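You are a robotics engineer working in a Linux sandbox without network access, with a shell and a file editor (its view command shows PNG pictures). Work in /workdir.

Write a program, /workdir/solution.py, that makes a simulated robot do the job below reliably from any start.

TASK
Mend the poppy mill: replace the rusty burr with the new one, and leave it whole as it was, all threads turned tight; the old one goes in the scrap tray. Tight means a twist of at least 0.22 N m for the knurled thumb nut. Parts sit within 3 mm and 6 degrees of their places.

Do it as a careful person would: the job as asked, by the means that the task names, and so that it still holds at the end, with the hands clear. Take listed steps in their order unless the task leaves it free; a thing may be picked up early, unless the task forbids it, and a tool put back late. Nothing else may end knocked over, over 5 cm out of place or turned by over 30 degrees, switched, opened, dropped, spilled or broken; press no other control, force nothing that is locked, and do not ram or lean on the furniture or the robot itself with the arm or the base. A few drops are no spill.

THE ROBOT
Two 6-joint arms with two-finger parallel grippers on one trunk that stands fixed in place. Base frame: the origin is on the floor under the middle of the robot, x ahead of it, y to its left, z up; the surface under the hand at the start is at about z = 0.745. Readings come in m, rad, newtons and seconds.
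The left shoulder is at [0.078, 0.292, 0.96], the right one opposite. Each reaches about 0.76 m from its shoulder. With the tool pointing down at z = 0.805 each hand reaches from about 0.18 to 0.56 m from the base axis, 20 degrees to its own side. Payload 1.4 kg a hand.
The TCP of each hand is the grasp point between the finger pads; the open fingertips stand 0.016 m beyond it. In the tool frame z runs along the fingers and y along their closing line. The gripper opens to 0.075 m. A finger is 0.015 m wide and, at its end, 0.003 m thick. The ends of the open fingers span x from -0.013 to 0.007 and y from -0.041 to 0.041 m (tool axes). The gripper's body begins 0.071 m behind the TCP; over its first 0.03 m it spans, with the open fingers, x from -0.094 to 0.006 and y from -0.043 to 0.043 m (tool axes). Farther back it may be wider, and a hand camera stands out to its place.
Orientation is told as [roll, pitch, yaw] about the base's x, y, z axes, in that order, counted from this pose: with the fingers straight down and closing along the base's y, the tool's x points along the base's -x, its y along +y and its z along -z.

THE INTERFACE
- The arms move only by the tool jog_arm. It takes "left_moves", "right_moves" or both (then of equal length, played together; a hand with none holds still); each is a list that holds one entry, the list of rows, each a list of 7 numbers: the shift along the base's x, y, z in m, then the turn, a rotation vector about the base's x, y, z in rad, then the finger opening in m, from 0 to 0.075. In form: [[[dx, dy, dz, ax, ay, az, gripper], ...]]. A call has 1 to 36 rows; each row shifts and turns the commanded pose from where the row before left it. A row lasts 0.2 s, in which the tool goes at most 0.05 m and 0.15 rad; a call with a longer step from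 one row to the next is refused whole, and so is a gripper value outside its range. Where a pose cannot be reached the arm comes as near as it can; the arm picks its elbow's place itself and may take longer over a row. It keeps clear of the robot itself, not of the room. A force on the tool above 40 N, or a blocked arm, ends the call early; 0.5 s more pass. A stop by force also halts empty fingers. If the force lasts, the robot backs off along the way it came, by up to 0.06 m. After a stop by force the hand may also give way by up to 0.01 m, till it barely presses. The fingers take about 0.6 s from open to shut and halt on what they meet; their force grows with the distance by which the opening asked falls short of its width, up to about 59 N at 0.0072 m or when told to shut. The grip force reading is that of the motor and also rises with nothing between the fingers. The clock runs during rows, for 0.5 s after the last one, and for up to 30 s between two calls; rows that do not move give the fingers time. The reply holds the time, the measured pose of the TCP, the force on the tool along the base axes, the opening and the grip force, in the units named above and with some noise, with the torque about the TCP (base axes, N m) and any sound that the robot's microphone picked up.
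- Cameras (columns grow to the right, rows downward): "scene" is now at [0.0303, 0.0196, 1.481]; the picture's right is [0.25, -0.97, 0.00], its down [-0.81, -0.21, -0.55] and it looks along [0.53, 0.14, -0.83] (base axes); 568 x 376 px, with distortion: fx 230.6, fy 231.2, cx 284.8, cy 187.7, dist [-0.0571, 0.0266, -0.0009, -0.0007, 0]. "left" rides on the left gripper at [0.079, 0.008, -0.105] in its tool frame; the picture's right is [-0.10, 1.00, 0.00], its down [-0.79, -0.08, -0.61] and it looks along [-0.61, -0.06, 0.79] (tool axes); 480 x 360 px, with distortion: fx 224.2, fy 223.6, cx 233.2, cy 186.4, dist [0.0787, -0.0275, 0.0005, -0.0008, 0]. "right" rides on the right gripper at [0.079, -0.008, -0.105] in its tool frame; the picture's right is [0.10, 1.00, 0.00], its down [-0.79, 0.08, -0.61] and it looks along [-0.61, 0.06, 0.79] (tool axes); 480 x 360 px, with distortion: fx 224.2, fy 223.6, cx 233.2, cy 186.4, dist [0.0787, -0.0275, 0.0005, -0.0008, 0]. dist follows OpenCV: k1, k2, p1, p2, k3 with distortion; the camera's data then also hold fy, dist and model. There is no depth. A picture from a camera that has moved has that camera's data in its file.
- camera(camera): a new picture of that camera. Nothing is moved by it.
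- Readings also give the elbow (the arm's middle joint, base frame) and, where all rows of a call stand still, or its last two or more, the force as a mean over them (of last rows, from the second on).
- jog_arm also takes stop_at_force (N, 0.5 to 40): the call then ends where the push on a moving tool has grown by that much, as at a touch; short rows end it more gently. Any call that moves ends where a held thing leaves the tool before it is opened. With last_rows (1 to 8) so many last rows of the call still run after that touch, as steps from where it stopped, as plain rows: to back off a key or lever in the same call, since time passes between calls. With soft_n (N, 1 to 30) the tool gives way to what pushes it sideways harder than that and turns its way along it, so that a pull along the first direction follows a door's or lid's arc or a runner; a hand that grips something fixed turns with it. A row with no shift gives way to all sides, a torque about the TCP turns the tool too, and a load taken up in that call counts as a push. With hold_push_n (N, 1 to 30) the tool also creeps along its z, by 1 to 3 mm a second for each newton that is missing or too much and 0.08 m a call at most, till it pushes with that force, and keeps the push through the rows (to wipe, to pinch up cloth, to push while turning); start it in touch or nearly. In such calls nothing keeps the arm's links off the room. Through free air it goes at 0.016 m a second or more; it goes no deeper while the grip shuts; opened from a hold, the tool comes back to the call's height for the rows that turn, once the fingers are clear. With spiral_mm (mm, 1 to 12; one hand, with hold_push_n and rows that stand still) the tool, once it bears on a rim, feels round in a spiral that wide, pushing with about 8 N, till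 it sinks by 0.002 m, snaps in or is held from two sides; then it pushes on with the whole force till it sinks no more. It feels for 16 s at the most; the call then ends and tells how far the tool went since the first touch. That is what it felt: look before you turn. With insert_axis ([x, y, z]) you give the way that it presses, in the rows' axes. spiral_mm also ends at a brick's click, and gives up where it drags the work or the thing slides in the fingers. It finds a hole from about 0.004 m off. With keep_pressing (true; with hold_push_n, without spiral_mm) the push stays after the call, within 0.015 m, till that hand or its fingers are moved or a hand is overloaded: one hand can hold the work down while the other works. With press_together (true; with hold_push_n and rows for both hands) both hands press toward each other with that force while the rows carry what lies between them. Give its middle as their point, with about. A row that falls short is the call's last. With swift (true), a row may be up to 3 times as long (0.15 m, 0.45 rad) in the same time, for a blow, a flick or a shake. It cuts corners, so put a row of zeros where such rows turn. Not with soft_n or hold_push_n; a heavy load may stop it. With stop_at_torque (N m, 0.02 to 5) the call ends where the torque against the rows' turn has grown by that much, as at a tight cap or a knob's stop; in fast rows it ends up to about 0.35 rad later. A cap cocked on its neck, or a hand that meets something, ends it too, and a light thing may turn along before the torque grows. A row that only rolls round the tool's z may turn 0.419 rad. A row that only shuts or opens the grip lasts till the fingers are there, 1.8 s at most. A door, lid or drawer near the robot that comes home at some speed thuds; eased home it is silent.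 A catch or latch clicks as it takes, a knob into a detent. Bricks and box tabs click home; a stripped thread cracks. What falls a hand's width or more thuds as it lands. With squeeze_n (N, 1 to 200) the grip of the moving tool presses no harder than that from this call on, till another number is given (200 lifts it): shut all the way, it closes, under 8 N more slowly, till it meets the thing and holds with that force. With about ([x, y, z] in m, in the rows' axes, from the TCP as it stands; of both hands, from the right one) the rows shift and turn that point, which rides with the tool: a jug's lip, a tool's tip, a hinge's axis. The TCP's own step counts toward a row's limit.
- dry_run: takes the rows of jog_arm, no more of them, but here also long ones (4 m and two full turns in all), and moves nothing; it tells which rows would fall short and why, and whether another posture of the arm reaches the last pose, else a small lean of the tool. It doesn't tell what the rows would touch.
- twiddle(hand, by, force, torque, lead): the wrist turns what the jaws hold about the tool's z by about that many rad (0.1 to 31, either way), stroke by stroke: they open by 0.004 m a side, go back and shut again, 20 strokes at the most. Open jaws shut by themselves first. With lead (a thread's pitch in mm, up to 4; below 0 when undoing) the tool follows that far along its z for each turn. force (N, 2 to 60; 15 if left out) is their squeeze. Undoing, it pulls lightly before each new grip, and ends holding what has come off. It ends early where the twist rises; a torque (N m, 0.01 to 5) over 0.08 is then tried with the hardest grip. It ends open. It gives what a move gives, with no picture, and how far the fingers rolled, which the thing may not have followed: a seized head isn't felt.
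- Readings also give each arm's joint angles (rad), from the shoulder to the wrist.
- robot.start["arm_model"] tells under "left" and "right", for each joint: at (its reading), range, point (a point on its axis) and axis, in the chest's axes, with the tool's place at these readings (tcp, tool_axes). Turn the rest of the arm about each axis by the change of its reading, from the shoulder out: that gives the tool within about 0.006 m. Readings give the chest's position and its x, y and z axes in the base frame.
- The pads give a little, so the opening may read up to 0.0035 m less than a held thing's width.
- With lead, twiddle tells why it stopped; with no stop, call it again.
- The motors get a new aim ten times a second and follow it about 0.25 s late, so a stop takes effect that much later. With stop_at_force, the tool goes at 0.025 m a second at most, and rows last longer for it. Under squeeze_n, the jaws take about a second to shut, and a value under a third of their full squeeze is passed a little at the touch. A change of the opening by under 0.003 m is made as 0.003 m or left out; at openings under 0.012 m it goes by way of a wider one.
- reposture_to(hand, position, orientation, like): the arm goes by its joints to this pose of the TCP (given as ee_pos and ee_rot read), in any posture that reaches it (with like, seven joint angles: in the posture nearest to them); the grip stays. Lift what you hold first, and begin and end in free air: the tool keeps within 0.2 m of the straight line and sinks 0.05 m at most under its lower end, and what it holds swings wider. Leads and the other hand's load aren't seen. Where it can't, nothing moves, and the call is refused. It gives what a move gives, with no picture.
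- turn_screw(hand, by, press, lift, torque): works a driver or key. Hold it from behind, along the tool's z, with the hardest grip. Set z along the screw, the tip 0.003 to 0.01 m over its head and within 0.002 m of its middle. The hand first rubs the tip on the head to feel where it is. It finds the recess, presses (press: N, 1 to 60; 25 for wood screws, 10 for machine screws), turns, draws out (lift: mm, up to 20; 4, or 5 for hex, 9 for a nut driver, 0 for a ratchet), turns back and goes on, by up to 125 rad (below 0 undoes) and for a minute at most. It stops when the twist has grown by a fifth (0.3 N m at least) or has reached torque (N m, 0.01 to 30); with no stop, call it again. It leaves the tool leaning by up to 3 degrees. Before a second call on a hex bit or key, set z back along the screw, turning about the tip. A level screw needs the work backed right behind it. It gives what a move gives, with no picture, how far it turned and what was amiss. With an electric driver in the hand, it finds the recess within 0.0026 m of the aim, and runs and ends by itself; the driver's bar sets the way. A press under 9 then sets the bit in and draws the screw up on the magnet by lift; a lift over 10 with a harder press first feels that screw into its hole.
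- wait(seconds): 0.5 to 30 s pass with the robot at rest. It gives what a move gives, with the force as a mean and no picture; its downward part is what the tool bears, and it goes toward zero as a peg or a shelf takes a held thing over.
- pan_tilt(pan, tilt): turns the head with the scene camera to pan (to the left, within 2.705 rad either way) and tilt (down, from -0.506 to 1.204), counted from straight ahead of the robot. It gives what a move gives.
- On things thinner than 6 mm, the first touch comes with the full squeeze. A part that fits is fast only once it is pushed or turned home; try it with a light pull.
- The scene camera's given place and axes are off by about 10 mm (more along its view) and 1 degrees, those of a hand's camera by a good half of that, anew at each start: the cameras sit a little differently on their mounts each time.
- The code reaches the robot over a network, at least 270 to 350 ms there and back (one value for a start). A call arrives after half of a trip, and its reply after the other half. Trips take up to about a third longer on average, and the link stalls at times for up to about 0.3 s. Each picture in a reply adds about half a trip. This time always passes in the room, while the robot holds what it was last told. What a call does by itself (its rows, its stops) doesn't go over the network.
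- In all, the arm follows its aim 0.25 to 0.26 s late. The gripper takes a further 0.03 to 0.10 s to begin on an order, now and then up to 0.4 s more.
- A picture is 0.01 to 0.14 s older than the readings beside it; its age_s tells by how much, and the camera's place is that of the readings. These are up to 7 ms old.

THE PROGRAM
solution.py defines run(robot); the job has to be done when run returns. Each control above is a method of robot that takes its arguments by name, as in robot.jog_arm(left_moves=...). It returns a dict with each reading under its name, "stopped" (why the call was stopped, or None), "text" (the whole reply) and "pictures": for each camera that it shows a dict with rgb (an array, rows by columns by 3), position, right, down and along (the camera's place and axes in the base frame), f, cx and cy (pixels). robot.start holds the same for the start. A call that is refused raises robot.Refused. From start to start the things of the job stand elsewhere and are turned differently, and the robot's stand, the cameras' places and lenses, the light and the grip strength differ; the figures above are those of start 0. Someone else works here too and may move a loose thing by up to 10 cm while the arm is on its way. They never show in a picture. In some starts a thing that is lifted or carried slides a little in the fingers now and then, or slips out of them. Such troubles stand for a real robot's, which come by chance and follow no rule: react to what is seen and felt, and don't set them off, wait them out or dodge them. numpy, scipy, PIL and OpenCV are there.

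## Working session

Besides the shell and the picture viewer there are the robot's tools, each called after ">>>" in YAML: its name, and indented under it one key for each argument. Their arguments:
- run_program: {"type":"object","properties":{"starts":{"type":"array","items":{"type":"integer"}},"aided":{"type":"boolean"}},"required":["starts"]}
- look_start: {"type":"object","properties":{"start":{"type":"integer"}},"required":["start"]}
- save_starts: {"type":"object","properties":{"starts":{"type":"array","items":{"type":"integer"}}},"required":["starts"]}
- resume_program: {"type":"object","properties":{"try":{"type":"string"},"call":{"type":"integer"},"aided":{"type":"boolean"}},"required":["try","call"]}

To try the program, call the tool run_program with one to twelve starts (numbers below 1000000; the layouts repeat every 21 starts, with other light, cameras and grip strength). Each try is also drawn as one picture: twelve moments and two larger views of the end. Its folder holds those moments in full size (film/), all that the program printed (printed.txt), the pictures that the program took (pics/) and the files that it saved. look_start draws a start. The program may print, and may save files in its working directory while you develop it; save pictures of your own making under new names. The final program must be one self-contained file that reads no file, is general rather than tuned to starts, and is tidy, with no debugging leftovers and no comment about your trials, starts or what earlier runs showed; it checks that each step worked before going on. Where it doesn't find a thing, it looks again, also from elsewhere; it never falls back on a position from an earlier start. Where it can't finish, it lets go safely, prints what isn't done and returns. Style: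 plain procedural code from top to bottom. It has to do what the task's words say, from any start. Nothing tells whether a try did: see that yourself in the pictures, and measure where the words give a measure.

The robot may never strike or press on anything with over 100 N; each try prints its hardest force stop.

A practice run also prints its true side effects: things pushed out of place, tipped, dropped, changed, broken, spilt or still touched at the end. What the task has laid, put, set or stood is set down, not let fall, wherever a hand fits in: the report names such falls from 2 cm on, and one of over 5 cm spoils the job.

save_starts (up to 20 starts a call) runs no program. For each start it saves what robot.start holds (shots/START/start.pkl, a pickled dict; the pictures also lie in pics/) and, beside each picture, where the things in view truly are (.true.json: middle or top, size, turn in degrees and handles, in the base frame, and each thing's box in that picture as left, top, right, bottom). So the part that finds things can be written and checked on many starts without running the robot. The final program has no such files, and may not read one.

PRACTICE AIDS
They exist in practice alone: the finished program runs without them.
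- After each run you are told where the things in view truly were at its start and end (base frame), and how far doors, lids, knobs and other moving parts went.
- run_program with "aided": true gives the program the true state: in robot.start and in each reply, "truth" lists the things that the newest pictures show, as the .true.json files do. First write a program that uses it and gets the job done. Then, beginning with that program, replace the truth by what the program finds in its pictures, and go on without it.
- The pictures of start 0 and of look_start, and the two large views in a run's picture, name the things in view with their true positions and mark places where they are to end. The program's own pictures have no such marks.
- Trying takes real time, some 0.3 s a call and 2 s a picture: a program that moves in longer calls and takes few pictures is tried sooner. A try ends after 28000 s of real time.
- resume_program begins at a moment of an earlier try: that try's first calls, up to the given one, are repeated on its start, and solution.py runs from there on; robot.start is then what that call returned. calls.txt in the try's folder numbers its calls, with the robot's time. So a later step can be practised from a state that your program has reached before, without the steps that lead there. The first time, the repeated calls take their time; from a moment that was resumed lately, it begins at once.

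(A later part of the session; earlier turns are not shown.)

```bash
cd /workdir; cat /tmp/mock6.txt | tail -5; cp versions/v6.py solution.py; for f in make_arm make_things set_joints move_mill mill_shape calibrate find_on_table take release set_down parking pick_up; do python - <<EOF
import re
s=open('versions/v6.py').read()
m=re.search(r'^def $f\(.*?(?=^def |^# ---)',s,re.S|re.M)
print(m.group(0).rstrip() if m else 'no $f'); print()
EOF
done; grep -n "hold_p\b" versions/v6.py
```

```text
14/0 mill [497. 181.] ok t=830 cpu=7 relays=['new'] rises=[20, 20, 20, 20, 20, 20]
      putting on the new burr: hits mill @ 1 [533. 230. 163.]
16/0 mill [454. 111.] ok t=829 cpu=6 relays=['new', 'hop'] rises=[20, 20, 20, 20, 20, 20]
      putting on the hopper: no room for turn 14
20 of 20
def make_arm(start, name, side):
    model = start["arm_model"][name]
    origin = np.array(start["chest position"]) - TABLE * UP
    axis = np.array(model["axis"])[JOINTS]
    low, high = np.array(model["range"])[JOINTS].T
    low[2], high[2] = ELBOW_RANGE
    return SimpleNamespace(name=name, side=side, at=np.array(model["at"])[JOINTS], low=low, high=high,
                           point=np.array(model["point"])[JOINTS] + origin, axis=axis / norm(axis, axis=1)[:, None],
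                           tcp=np.array(model["tcp"]) + origin, tool=axes_of(model["tool_axes"]),
                           errors=USUAL_ERRORS.copy(), doubt=np.diag(ERROR_SPREAD ** 2),
                           friction=FRICTION.copy(), bias=np.zeros(6), opening=WIDE_OPEN,
                           part=None, load=0.0, checked_at=None)

def make_things():
    crank = [(x, (9, 40, 9, 46)) for x in (22, 34, 46, 58)] + [(70, (13, 44, 13, 80))]
    burr = dict(bands=[(27, 0, 27, 12)], seat=42, grip=11.5, width=54, bore=(4.5, 12), marks=rings([-16, 16], 2.7, 12),
                weight=2.6)
    world.foot = make_thing("mill", [(67.3, 7.2, 67.9, 29.2)], (3, -3, 0),
                            marks=rings([-16, 16], 2, 49))
    world.old = make_thing("rusty burr", hue=(-3, 4, 0), **burr)
    world.new = make_thing("new burr", hue=(0, 0, -3), **burr)
    world.runner = make_thing("runner", [(27, 0, 27, 14)], (3, 0, -1.5), 54, 14, 54, (4.5, 14), rings([-16, 16], 2, 20),
                              weight=3.0)
    world.hopper = make_thing("hopper", [(24, 0, 24, 8), (24, 8, 29.1, 36.3), (15.5, 36.3, 15.5, 48)], (1, -3, 4),
                              68, 25, 57, (4.4, 46.4), crank_marks(), extras=crank, weight=5.0, tilts=[34])
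    world.collar = make_thing("collar", [(12, 0, 12, 12)], (0, 0, -4), 116, 12, 24, (5, 12), weight=0.3, tilts=[90])
    world.nut = make_thing("nut", [(17.8, 4, 17.8, 14)], (0, -2, 3), 128, 12, 35, (4, 14), weight=0.8, tilts=[90])
    world.cap = make_thing("cap", [(8.8, 0, 8.4, 15.5)], (2, 0, 0), 143, 12.5, 18, tilts=[85, 125])
    world.tray = make_thing("scrap tray", [(55.5, 4, 55, 21.5)], (-2, 2, 0), power=12)
    world.stack = [world.old, world.runner, world.hopper, world.collar, world.nut, world.cap]
    world.things = [world.foot, world.tray, world.new] + world.stack
    for part in world.stack:
        part.place = "mill"
    world.crank_yaw = None
    world.board = None
    world.cap_fast = True

def set_joints(arm, q):
    arm.q = q
    arm.p, arm.R, _ = true_pose(arm, q)
    if arm.part:
        arm.part.p, arm.part.R = arm.p + arm.R @ arm.hold_p, arm.R @ arm.hold_R

def move_mill(p):
    world.foot.p = np.array([p[0], p[1], 0.0])
    for part in world.stack:
        part.p = world.foot.p + (part.seat if part.p is None else part.p[2]) * UP

def mill_shape():
    """The foot with the parts that are on it and what shows of the axle, as one thing."""
    bands = list(world.foot.bands) + [np.array([18, 29.2, 18, 42]) * MM]
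    extras = []
    for part in world.stack:
        lift = np.array([0, part.p[2], 0, part.p[2]])
        bands += list(part.bands + lift)
        extras += [(part.R @ middle, band + lift) for middle, band in part.extras if world.crank_yaw is not None]
    if bands[-1][3] < AXLE_TOP:
        bands.append([AXLE_RADIUS, bands[-1][3], AXLE_RADIUS, AXLE_TOP - 0.4 * MM])
    return SimpleNamespace(bands=np.array(bands), extras=extras, p=world.foot.p, R=np.eye(3), bore=None, power=2)

def calibrate(arm, thing, height, angles):
    """Look at a thing from several sides (yaw, lean) to learn the arm's errors. Gives the views."""
    views, mounted = [], False
    for number, (yaw, lean) in enumerate(angles * 2):
        gaze(arm, thing.p + 0.25 * height * UP, yaw * DEG * arm.side, lean * DEG, height + (0 if views else 0.035))
        mounted = mounted or calibrate_camera(arm)
        if mounted:
            view = look(arm)
            views += [view] * sight(arm, view, thing, 0.12 * (number > len(views)))
        if len(views) == len(angles):
            return views
    raise Trouble(f"the {arm.name} camera does not make out the {thing.name}")

def find_on_table(arm, thing):
    """Look for a thing from where the hand is, then from above and from other sides."""
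    for yaw, lean, reach in ((None, None, 0.02), (0, 5, 0.12), (60, 0, 0.12), (-60, 0, 0.2)):
        if yaw is not None:
            gaze(arm, thing.p, yaw * DEG, lean * DEG, 0.21)
        view = look(arm)
        if sight(arm, view, thing, reach):
            return view
        thing.doubt = max(thing.doubt, 0.01)
    if thing.seat and not in_tray(thing):
        thing.place = "lost"
    raise Trouble(f"the {thing.name} cannot be found")

no take

def release(arm, place, p):
    """Ease off first, or the hand would shoot on when the fingers open."""
    set_fingers(arm, arm.opening)
    part, arm.part, arm.load, arm.checked_at = arm.part, None, 0.0, None
    part.place, part.p, part.R, part.doubt = place, p, turn(yaw_of(part.R) * UP), 3 * MM
    world.stack += [part] * (place == "mill")
    set_fingers(arm, opening_for(part))

def set_down(arm, place, yaw):
    """Lay the held part down and see that it lies there."""
    part = arm.part
    lay(arm, place, yaw)
    find_on_table(arm, part)

def parking(arm, part, near):
    """Spots and yaws at which the held part can be set down."""
    for spot in free_spots(part, near):
        for yaw, _ in attitudes(arm, part, spot, laying(arm, spot, held_lean(arm))):
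            if not part.extras or norm(spot + 0.07 * heading(yaw + yaw_of(part.R) - yaw_of(arm.R)) - world.foot.p) > 0.2:
                yield spot, yaw

def pick_up(arm, part, choose):
    """Take a part from the table in an attitude that choose() gives for it as it lies. On the spares
    board the fingers stay above its rim, and higher still with each try. Tells whether there was an attitude."""
    rise = 0.0015
    for _ in range(6):
        choice = next(choose(), None)
        if choice is None:
            return False
        aimed_at, aimed_yaw, R = part.p, yaw_of(part.R), attitude(*choice)
        hover = grip_of(part) + (part.bands[-1, 3] - part.grip + 0.03) * UP
        travel(arm, hover, R)
        view = find_on_table(arm, part)
        if part.marks is not None:
            R_known = part.R
            measure_yaw(view, part, np.pi if part.extras else np.pi / 2)
            if part.extras and abs(wrap(yaw_of(part.R) - aimed_yaw)) < 7 * DEG:
                part.R = R_known
        if norm(part.p - aimed_at) > 0.015 or abs(wrap(yaw_of(part.R) - aimed_yaw)) > 6 * DEG:
            continue
        if norm(arm.p - hover) > 0.03:
            travel(arm, hover, R)
        arm.opening = opening_for(part)
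        boarded = part is world.new and part.p[2] > 0
        overshoot = 2 * MM if boarded or abs(choice[1]) > 35 * DEG else 5 * MM
        if not reach_down(arm, grip_of(part) + rise * boarded * UP, R, overshoot):
            travel(arm, hover, R)
            find_neighbours(arm, part)
        elif grasp(arm, part):
            go(arm, arm.p + 0.015 * UP, arm.R, step=0.01, free=False)
            return True
        rise = min(rise + 0.0015, 0.004)
    raise Trouble(f"the {part.name} cannot be picked up")

309:        arm.part.p, arm.part.R = arm.p + arm.R @ arm.hold_p, arm.R @ arm.hold_R
943:    arm.hold_p, arm.hold_R, arm.hold_share = arm.R.T @ (p - arm.p), arm.R.T @ R, share
1180:    arm.hold_p = middle - part.grip * arm.hold_R[:, 2]
1198:    return place - R @ arm.hold_p, R
1819:    arm.hold_p = -part.grip * arm.hold_R[:, 2]
```

```bash
cd /workdir && python - <<'EOF'
import glob
old='''    if part in (world.new, world.hopper):
        return drop_onto_pins(seat, yaw)
'''
new='''    if part in (world.new, world.hopper):
        drop_onto_pins(seat, yaw)
        if part is world.hopper:
            turn_crank_back(seat)
        return
'''
old2='''def is_home(part):'''
new2='''def turn_crank_back(seat):
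    """The held hopper, now on its pins, is turned with the runner to where the crank stood at first."""
    arm = world.left
    miss = wrap(world.crank_yaw - yaw_of(world.hopper.R))
    for yaw in yaw_of(arm.R) + miss * np.array([1.0, 0.6]):
        room = joints_for(arm, *held_pose(arm, world.foot.p + seat * UP, yaw))[1]
        if 4 * DEG < abs(miss) < 25 * DEG and room > 0:
            return lower(seat + 0.002, yaw)


def is_home(part):'''
f='src/d_steps.py'; s=open(f).read(); assert s.count(old)==1 and s.count(old2)==1
open(f,'w').write(s.replace(old,new).replace(old2,new2))
import dev; open('versions/v7.py','w').write(dev.source())
EOF
python -m py_compile versions/v7.py; sed -n 1168,1186p versions/v7.py; sed -n 1812,1830p versions/v7.py | head -5; grep -n "^def make_thing(" -A14 versions/v7.py;  grep -n "^def take_off" -A26 versions/v7.py; grep -n "^def lift_clear" -A16 versions/v7.py; grep -n "^def wrap" -A4 versions/v7.py; grep -n "^def lay(" -A22 versions/v7.py; grep -n "^def go(" -A30 versions/v7.py; grep -n "world\.[a-z_]* = " versions/v7.py | grep -v make_thing
```

```text
def grasp(arm, part):
    """Shut the fingers on a part, which settles between them. Tells whether they hold it, and
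    not so deep that they could have caught the part under it as well."""
    set_fingers(arm, closing_for(part))
    deep = part.place == "mill" and arm.p[2] < part.p[2] + part.grip - 0.0028
    if deep or not -0.0045 < arm.width - part.width < 0.0008:
        set_fingers(arm, opening_for(part))
        return False
    closing, axis = arm.R[:, 1], part.R[:, 2]
    R = turn(np.cross(closing, axis) * (closing @ axis)) @ part.R
    middle = arm.R.T @ (part.p + part.grip * axis - arm.p) * [1, 0, 1]
    arm.hold_R = arm.R.T @ R
    arm.hold_p = middle - part.grip * arm.hold_R[:, 2]
    arm.part, arm.hold_share, arm.checked_at, part.place, part.holder = part, 0.0, None, "hand", arm
    set_joints(arm, arm.q)
    return True


def release(arm, place, p):
    sight_held(arm, look(arm))
    park(hopper, hopper.p)


def tumble(part):
133:def make_thing(name, bands, hue, seat=0, grip=0, width=0, bore=None, marks=None, extras=(), power=2, weight=0, tilts=()):
134-    """Sizes in mm, weight in N. A band is a cone (low radius, low z, high radius, high z) and an extra is one
135-    that stands out along the thing's x. The bore is a radius and the z of its mouth. The hue weighs log
136-    colours to tell the table from the thing. Fallen over, it can rest at the tilts, in degrees."""
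137-    return SimpleNamespace(name=name, bands=np.array(bands) * MM, hue=np.array(hue, np.float32), seat=seat * MM,
138-                           grip=grip * MM, width=width * MM, bore=bore and np.array(bore) * MM, marks=marks, power=power,
139-                           extras=[(np.array([x, 0, 0]) * MM, np.array(band) * MM) for x, band in extras],
140-                           weight=weight, tilts=np.array(tilts) * DEG, p=None, R=np.eye(3), doubt=0.0, place="table",
141-                           holder=None)
142-
143-
144-def rings(centres, radius, z):
145-    """Small level circles along a thing's x, as points and tangents."""
146-    unit = circle(12)
147-    points = np.concatenate([unit * radius + [x, 0, z] for x in centres]) * MM
1422:def take_off(part):
1423-    """Take the topmost part off the mill and leave it on the table."""
1424-    if part.place == "mill":
1425-        if part is world.nut and part.p[2] < loose_seat(part) - 1e-6:
1426-            unscrew()
1427-        if not pull_off(part):
1428-            if part is world.nut:
1429-                part.p = part.p - 0.25 * PITCH * UP
1430-            raise Trouble(f"the {part.name} does not come loose")
1431-    if part.place == "hand" and part is world.old:
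1432-        set_down(world.left, *first(handover_spots(), "hand over the rusty burr"))
1433-    if part.place == "hand":
1434-        park(part, world.foot.p - 0.12 * heading(bearing(world.left, world.foot.p)))
1435-
1436-
1437-# ---------------------------------------------------------------- the rusty burr
1438-
1439-def tray_attitude(leans, spare):
1440-    """An attitude in which the right hand reaches over the scrap tray with a length to spare."""
1441-    arm = world.right
1442-    p = world.tray.p + 0.06 * UP + spare * heading(bearing(arm, world.tray.p))
1443-    return first((choice for choice in ahead(arm, p, leans) if joints_for(arm, p, attitude(*choice))[1] > 0.03),
1444-                 "reach the scrap tray")
1445-
1446-
1447-def tray_lean():
1448-    return tray_attitude(np.array([24, 30, 36, 42]) * DEG, 0.025)[1]
1333:def lift_clear(part, yaw):
1334-    arm = world.left
1335-    for pull in (0, 3, 7, 18 if part is world.cap else 9):
1336-        go(arm, *held_pose(arm, world.foot.p + (AXLE_TOP + 0.009) * UP, yaw), step=0.015, push=-pull, free=False)
1337-        if part.p[2] > AXLE_TOP + 0.002:
1338-            return
1339-    raise Trouble(f"the {part.name} does not come off")
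1340-
1341-
1342-def note_yaws(part):
1343-    """A part on the mill tells how its pins or holes have turned its neighbour. The runner's pins
1344-    show that more exactly than the hopper's loose crank."""
1345-    if part is world.hopper:
1346-        world.hopper_yaw, world.runner.R = yaw_of(part.R), turn(yaw_of(part.R) * UP)
1347-    if part is world.runner:
1348-        play = wrap(yaw_of(part.R) - world.hopper_yaw, np.pi)
1349-        world.hopper.R = turn(play * (abs(play) < 10 * DEG) * UP) @ world.hopper.R
95:def wrap(angle, period=2 * np.pi):
96-    return (angle + period / 2) % period - period / 2
97-
98-
99-def attitude(yaw, lean):
1206:def lay(arm, place, yaw):
1207-    """Lower the held part until it bears on what is under it, and let go."""
1208-    part, (p, R) = arm.part, held_pose(arm, place, yaw)
1209-    if norm(part.p - place) > 0.02 or norm(turn_of(R @ arm.R.T)) > 0.2:
1210-        travel(arm, p + 0.012 * UP, R)
1211-    go(arm, p - MM * UP, R, step=0.008, push=2.5)
1212-    press(arm, 7)
1213-    release(arm, "table", np.r_[part.p[:2], place[2]])
1214-    go(arm, arm.p + (part.bands[-1, 3] - part.grip + 0.03) * UP, arm.R)
1215-
1216-
1217-def set_down(arm, place, yaw):
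1218-    """Lay the held part down and see that it lies there."""
1219-    part = arm.part
1220-    lay(arm, place, yaw)
1221-    find_on_table(arm, part)
1222-
1223-
1224-def laying(arm, spot, lean):
1225-    """Choices for the hand that sets down a part held at a lean."""
1226-    return sideways(arm, spot, [lean])[:3] if lean < -12 * DEG else ahead(arm, spot, [lean])
1227-
1228-
461:def go(arm, p, R, step=0.04, **options):
462-    return drive(arm, pace(arm, line(arm, p, R), step, 0.13), **options)
463-
464-
465-def travel(arm, p, R):
466-    """Go up, across above everything on the table, and down to a pose. An empty hand opens wide."""
467-    arm.opening = arm.opening if arm.part else WIDE_OPEN
468-    goal, room = joints_for(arm, p, R)
469-    if room < 0:
470-        raise Trouble(f"the {arm.name} hand cannot reach")
471-    top = AXLE_TOP + 0.028 + (arm.part.grip if arm.part else 0.012)
472-    rise, sink = column(arm, arm.q, top), column(arm, goal, top)[::-1]
473-    legs = [leg for leg in (rise, np.linspace(rise[-1], sink[0], 12), sink) if len(leg) > 1]
474-    drive(arm, [q for leg in legs for q in pace(arm, leg, 0.06)], swift=True)
475-
476-
477-def nudge(arm, p, tolerance, leeway=1.2 * MM):
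478-    """Close in on a point with the wrist while friction holds the other joints. The shoulder helps
479-    where the height is off by more than the leeway."""
480-    way, R = np.zeros(6), arm.R
481-    for _ in range(6):
482-        miss = p - arm.p
483-        level = abs(miss[2]) < leeway
484-        if (level and norm(miss[:2]) < tolerance) or norm(turn_of(arm.R @ R.T)) > 2.5 * DEG:
485-            return
486-        J = true_pose(arm, arm.q)[2][:3]
487-        change = np.zeros(6)
488-        if level:
489-            change[3:5] = solve(J[:2, 3:5], miss[:2])
490-        else:
491-            change[[1, 3, 4]] = solve(J[:, [1, 3, 4]], miss)
172:    world.stack = [world.old, world.runner, world.hopper, world.collar, world.nut, world.cap]
173:    world.things = [world.foot, world.tray, world.new] + world.stack
176:    world.crank_yaw = None
177:    world.board = None
178:    world.cap_fast = True
324:    world.cap_fast = "snap" in heard or (world.cap_fast and "pop" not in heard)
1350:        world.hopper_yaw = yaw_of(part.R)
1389:        world.nut_aim = np.clip(world.nut_aim + 0.8 * (p - arm.p), -0.008, 0.008)
1404:    world.nut_aim = np.zeros(3)
1880:    world.robot = robot
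1881:    world.left, world.right = make_arm(robot.start, "left", 1), make_arm(robot.start, "right", -1)
1895:    world.crank_yaw = None
1899:    world.board = world.new.p
1901:    world.crank_yaw = yaw_of(world.hopper.R)
1902:    world.handover = np.array([0.3, -0.08, 0.0])
1903:    world.handover = first(handover_spots(), "hand over the rusty burr")[0]
1919:    world.body_margin = 0.0
```

```bash
cd /workdir && cat > exp_159.py <<'EOF'
import time, types, traceback, numpy as np
def load():
    sol = types.ModuleType('sol'); exec(compile(open('/workdir/versions/v7.py').read(), 'v7', 'exec'), sol.__dict__); return sol
class Late(BaseException): pass
END = time.mktime(time.strptime('%s' % open('/workdir/end.txt').read().strip(), '%Y-%m-%d %H:%M:%S'))
class Spy:
    def __init__(s, r): s.r = r; s.Refused = r.Refused; s.start = dict(r.start); s.n = 0
    def __getattr__(s, n):
        def call(**k):
            s.n += 1
            if s.n > 330 or time.time() > END: raise Late()
            return getattr(s.r, n)(**k)
        return call
def main(robot):
    try: body(robot)
    except Late: print('time is up')
def body(robot):
    sol = load(); W = sol.world; r = Spy(robot); D = sol.DEG; UP = sol.UP
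    pics = dict(r.start.get('pictures') or {})
    for name in ('left', 'right'):
        if name not in pics: pics[name] = robot.camera(camera=name)['pictures'][name]
    r.start['pictures'] = pics
    sol.set_up(r); arm = W.left
    for a in (W.left, W.right): a.checked_at = None
    W.foot.p = np.array([0.44, -0.034, 0.]); W.foot.R = sol.turn(-52 * D * UP)
    W.stack = [W.new]; W.new.place = 'mill'; W.new.p = W.foot.p + W.new.seat * UP; W.new.R = W.foot.R
    for t, xy in ((W.hopper, (0.342, 0.178)), (W.collar, (0.282, 0.003)), (W.nut, (0.302, 0.104)), (W.cap, (0.343, 0.046)),
                  (W.tray, (0.558, -0.236)), (W.old, (0.559, -0.239))):
        t.p = np.r_[xy, 0.]; t.place = 'table'; t.doubt = 0.008
    W.nut.p[2] = -0.004; W.old.place = 'tray'; W.hopper.R = sol.turn(-6 * D * UP)
    W.board = np.array([0.54, 0.156, 0.]); W.handover = np.array([0.3, -0.08, 0.]); W.cap_fast = False
    true_yaw = -52 * D; W.crank_yaw = true_yaw + 11 * D; W.hopper_yaw = true_yaw
    W.runner.R = sol.turn(-40 * D * UP); W.runner.p = arm.p - W.runner.grip * UP; W.runner.place = 'hand'; W.runner.holder = arm
    arm.part = W.runner; arm.hold_R = arm.R.T @ W.runner.R; arm.hold_p = -W.runner.grip * arm.hold_R[:, 2]; arm.hold_share = 0.0
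    arm.opening = 0.0; arm.load = 0.0; W.body_margin = 0.008
    sol.back_away(arm); sol.read(r.wait(seconds=1.0)); arm.command = arm.q
    try:
        sol.recover([W.runner]); print('recovered', W.runner.p, W.runner.place, r.n)
    except sol.Trouble: traceback.print_exc()
    if not sol.attempt(lambda: sol.calibrate(arm, W.foot, 0.195, [(0, 10), (-55, 12), (-105, -12), (50, 12), (105, -20)]), []): return
    print('calibrated', W.foot.p, r.n)
    back = sol.turn_crank_back
    def told(seat):
        before = sol.yaw_of(W.hopper.R) / D; back(seat); print('crank', before, '->', sol.yaw_of(W.hopper.R) / D, 'z', W.hopper.p[2], seat)
    sol.turn_crank_back = told
    steps = sol.plan(); k = [w for _, _, w in steps].index('putting on the runner')
    for step, parts, words in steps[k:]:
        ok = sol.attempt(step, parts); print(words, ok, r.n, 'runner', sol.yaw_of(W.runner.R) / D)
        W.crank_yaw = true_yaw
        if not ok: return
    print('all done')
EOF
date '+%Y-%m-%d %H:%M:%S' -d '+24 minutes' > end.txt; cat end.txt
grep -n "arm.load = \|arm.load =" versions/v7.py; grep -n "def bear\|def weigh" versions/v7.py
python -c "import exp_159; exp_159.load()" && cat > solution.py <<'EOF'
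import sys
sys.path.insert(0, '/workdir')
import exp_159
def run(robot):
    exp_159.main(robot)
EOF
(OMP_NUM_THREADS=1 timeout 400 python mock.py 0 1 > /tmp/mock7.txt 2>&1 &)
```

```text
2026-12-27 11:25:57
360:        part, arm.part, arm.load = arm.part, None, 0.0
384:    arm.load = arm.part.weight if arm.part and push <= 0 else 0.0
286:def bearing(arm, p):
```

>>> resume_program:
  try: "063_start159"
  call: 312

```text
start 159: the program ran to its end; ended at 1115 s after 332 calls; force stops 0; side effects: pm wheel is still touched; picture: runs/066_start159/film.png
truly, at the start (base frame, m): poppy mill foot middle [0.44, -0.034, 0.821], turned -52.0 degrees; new burr middle [0.54, 0.156, 0.757], turned -119.0 degrees; dark runner middle [0.44, -0.034, 0.809], turned -52.0 degrees; brass hopper middle [0.44, -0.034, 0.837], turned -52.0 degrees; mill crank middle [0.461, -0.06, 0.868], turned -52.0 degrees; thrust collar middle [0.44, -0.034, 0.867], turned -52.0 degrees; knurled thumb nut middle [0.44, -0.034, 0.88], turned -52.0 degrees; axle cap middle [0.44, -0.034, 0.896], turned -52.0 degrees; rusty burr middle [0.44, -0.034, 0.793], turned -52.0 degrees; scrap top [0.558, -0.236, 0.749], turned -73.0 degrees; scrap tray middle [0.558, -0.236, 0.756], turned -73.0 degrees; spares board middle [0.527, 0.182, 0.75], turned -99.0 degrees
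truly, at the end (base frame, m): poppy mill foot middle [0.44, -0.034, 0.821], turned -52.0 degrees; new burr middle [0.44, -0.033, 0.793], turned -53.0 degrees; dark runner middle [0.44, -0.034, 0.809], turned 131.0 degrees; brass hopper middle [0.44, -0.034, 0.837], turned -51.0 degrees; mill crank middle [0.461, -0.06, 0.868], turned -52.0 degrees; thrust collar middle [0.44, -0.033, 0.867], turned -45.0 degrees; knurled thumb nut middle [0.44, -0.034, 0.88], turned -71.0 degrees; axle cap middle [0.343, 0.046, 0.753], turned -75.0 degrees; rusty burr middle [0.559, -0.239, 0.755], turned 168.0 degrees; scrap top [0.558, -0.236, 0.749], turned -73.0 degrees; scrap tray middle [0.558, -0.236, 0.756], turned -73.0 degrees; spares board middle [0.529, 0.182, 0.75], turned -104.0 degrees; mill leaflet middle [0.782, 0.036, 0.878], turned -93.0 degrees; serviette middle [0.544, -0.513, 0.766], its own corners [[0.512, -0.491, 0.746], [0.52, -0.598, 0.746], [0.634, -0.513, 0.757], [0.534, -0.416, 0.746]], 22% lying open
recovered [0.29475371 0.27800078 0.        ] table 19
calibrated [ 0.43999993 -0.0339989   0.        ] 30
putting on the runner True 67 runner -41.4203453049112
crank -41.68175274150188 -> -51.99887635523504 z 0.0732194599048396 0.068
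putting on the hopper True 111 runner -41.4203453049112
putting on the collar True 149 runner -41.4203453049112
putting on the nut True 243 runner -41.4203453049112
time is up
```

```bash
cd /workdir; tail -4 /tmp/mock7.txt; cp versions/v7.py solution.py; python -m py_compile solution.py && echo compiled; awk 'length>130' solution.py; grep -nE "open\(|import |/workdir|truth|pickle" solution.py; diff versions/v5.py solution.py; python -m pyflakes solution.py 2>&1 | head; grep -n "^def screw_down" -A36 solution.py; tail -100 runs/066_start159/calls.txt | awk '{printf "%s:%s ", $2, substr($4,1,3)}'
```

```text
      putting on the new burr: hits mill @ 1 [533. 230. 163.]
16/0 mill [454. 111.] ok t=829 cpu=6 relays=['new', 'hop'] rises=[20, 20, 20, 20, 20, 20]
      putting on the hopper: no room for turn 14
20 of 20
compiled
10:from types import SimpleNamespace
12:import cv2
13:import numpy as np
14:from numpy.linalg import inv, norm, solve
15:from scipy.spatial.transform import Rotation
34a35
> NEAR_BODY = 0.27
327a329,334
> def back_away(arm):
>     """A hand that has come up against the robot's own body can leave only straight away from it."""
>     row = [0.006, 0.0, 0.001, 0.0, 0.0, 0.0, float(arm.opening)]
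>     world.robot.jog_arm(**{arm.name + "_moves": [[row] * 4]})
> 
> 
343c350,351
<         stopped = reply["stopped"] or "out of reach" in reply["text"]
---
>         short = next((line for line in reply["text"].splitlines() if "out of reach" in line), None)
>         stopped = reply["stopped"] or short
345a354,355
>             if short and arm.p[0] < NEAR_BODY:
>                 back_away(arm)
354c364
<         raise Trouble(f"the {arm.name} arm was stopped")
---
>         raise Trouble(f"the {arm.name} arm was stopped: {stopped}")
1628a1639,1648
> def turn_crank_back(seat):
>     """The held hopper, now on its pins, is turned with the runner to where the crank stood at first."""
>     arm = world.left
>     miss = wrap(world.crank_yaw - yaw_of(world.hopper.R))
>     for yaw in yaw_of(arm.R) + miss * np.array([1.0, 0.6]):
>         room = joints_for(arm, *held_pose(arm, world.foot.p + seat * UP, yaw))[1]
>         if 4 * DEG < abs(miss) < 25 * DEG and room > 0:
>             return lower(seat + 0.002, yaw)
> 
> 
1638c1658,1661
<         return drop_onto_pins(seat, yaw)
---
>         drop_onto_pins(seat, yaw)
>         if part is world.hopper:
>             turn_crank_back(seat)
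>         return
python3.13: No module named pyflakes
1700:def screw_down():
1701-    arm, nut = world.left, world.nut
1702-    low, high, lean = nut_strokes()
1703-    reach_nut(lean)
1704-    turns, felt = FREE_TURNS - (nut.p[2] - nut.seat) / PITCH, 0.0
1705-    while turns < FREE_TURNS + 3:
1706-        grip_nut(high, lean)
1707-        yaw = high
1708-        while yaw > low + 0.01:
1709-            safe = 2 * np.pi * (FREE_TURNS - 0.9 - turns)
1710-            step = min(yaw - low, 0.25 if felt > 0.16 else max(safe, 0.8))
1711-            yaw, turns = yaw - step, turns + step / (2 * np.pi)
1712-            nut.p = np.r_[nut.p[:2], max(nut.p[2] - PITCH * step / (2 * np.pi), nut.seat)]
1713-            swing(arm, nut.p + NUT_GRIP * UP, yaw, lean, 0.3, free=False)
1714-            if turns > FREE_TURNS - 1:
1715-                send(arm, [arm.command])
1716-            felt = max(twist(arm), felt * (turns > FREE_TURNS - 0.5))
1717-            if felt > TWIST:
1718-                set_fingers(arm, opening_for(nut))
1719-                if turns < FREE_TURNS - 2:
1720-                    raise Trouble("the nut binds too high up")
1721-                nut.p = world.foot.p + nut.seat * UP
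1722-                return
1723-    raise Trouble("the nut does not get tight")
1724-
1725-
1726-def finish():
1727-    gaze(world.left, world.foot.p + 0.08 * UP, 0, 15 * DEG, 0.2)
1728-    check_mill(world.left)
1729-    rest(world.left)
1730-
1731-
1732-# ---------------------------------------------------------------- when a step goes wrong
1733-
1734-def empty_hand(arm):
1735-    """Set down what the hand holds, on the mill if it is nearly home there, and take the hand away."""
1736-    part = arm.part
923.7:jog 924.7:jog 925.9:jog 926.9:jog 928.0:jog 930.0:jog 931.7:jog 933.0:jog 934.2:jog 935.2:jog 936.3:jog 937.9:jog 938.3:cam 943.0:jog 943.4:cam 945.2:jog 946.3:jog 948.1:jog 949.4:jog 950.5:jog 951.6:jog 953.1:jog 956.4:jog 957.5:jog 960.4:jog 962.0:jog 965.3:jog 966.9:jog 969.5:jog 971.3:jog 974.6:jog 976.1:jog 979.1:jog 980.1:jog 983.4:jog 984.5:jog 987.1:jog 988.8:jog 992.0:jog 993.1:jog 995.8:jog 997.3:jog 1000.6:jog 1001.8:jog 1004.6:jog 1006.1:jog 1009.4:jog 1011.0:jog 1013.7:jog 1015.2:jog 1018.5:jog 1020.1:jog 1022.8:jog 1024.3:jog 1027.6:jog 1029.2:jog 1031.8:jog 1033.5:jog 1036.7:jog 1037.8:jog 1040.8:jog 1042.3:jog 1045.6:jog 1046.7:jog 1049.4:jog 1050.4:jog 1053.9:jog 1055.4:jog 1058.1:jog 1059.7:jog 1062.9:jog 1064.5:jog 1067.3:jog 1068.8:jog 1072.1:jog 1073.2:jog 1075.8:jog 1077.4:jog 1080.7:jog 1081.7:jog 1084.4:jog 1085.5:jog 1087.5:jog 1088.6:jog 1090.6:jog 1091.7:jog 1093.3:jog 1094.4:jog 1096.0:jog 1098.7:jog 1100.2:jog 1102.4:jog 1103.4:jog 1105.5:jog 1106.5:jog 1108.2:jog 1109.2:jog 1110.3:jog 1113.0:jog 1114.6:jog 
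```

View /workdir/runs/066_start159/film.png

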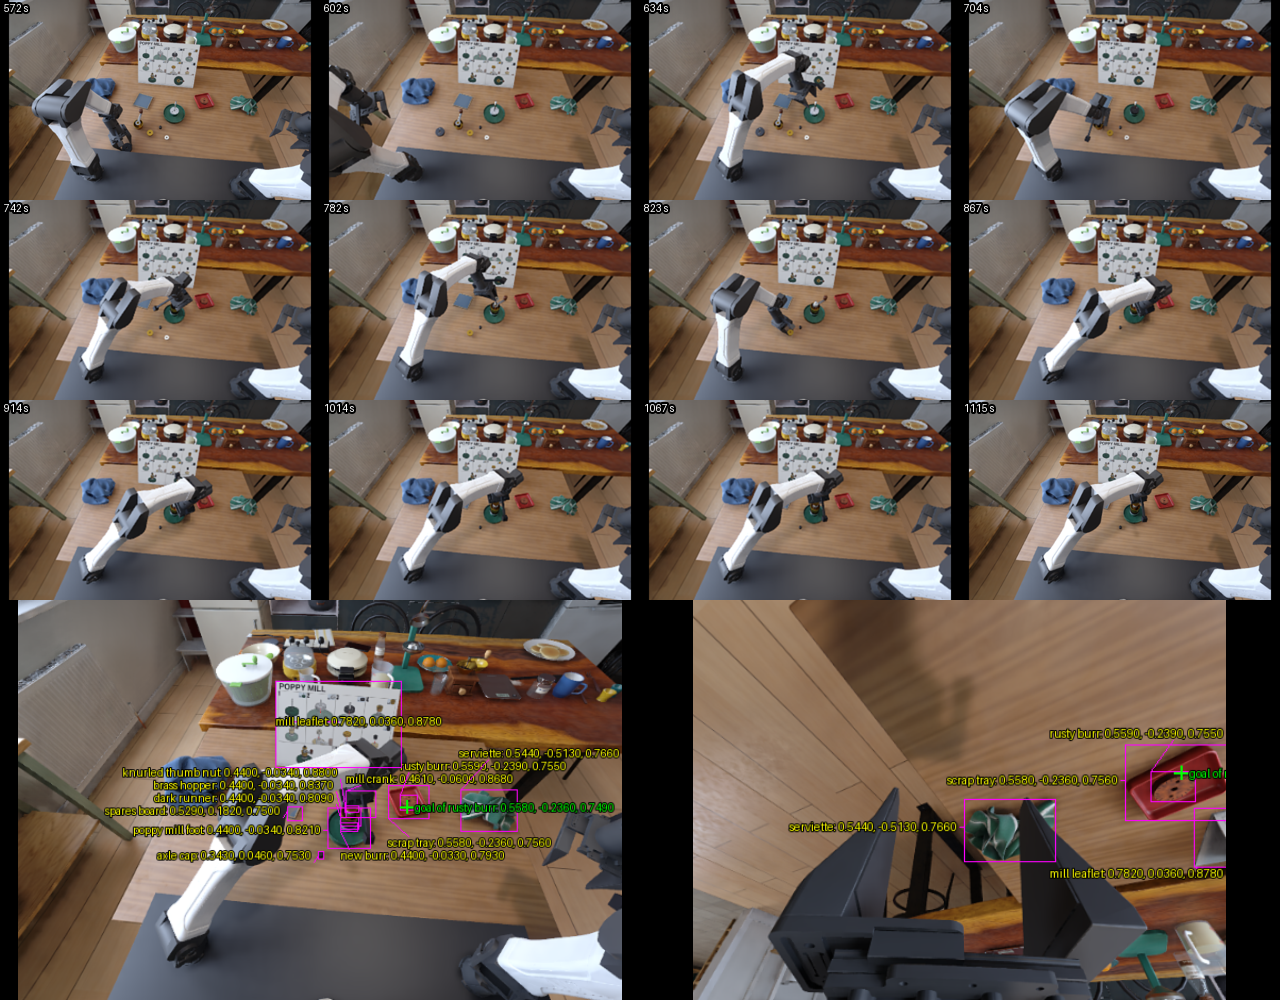

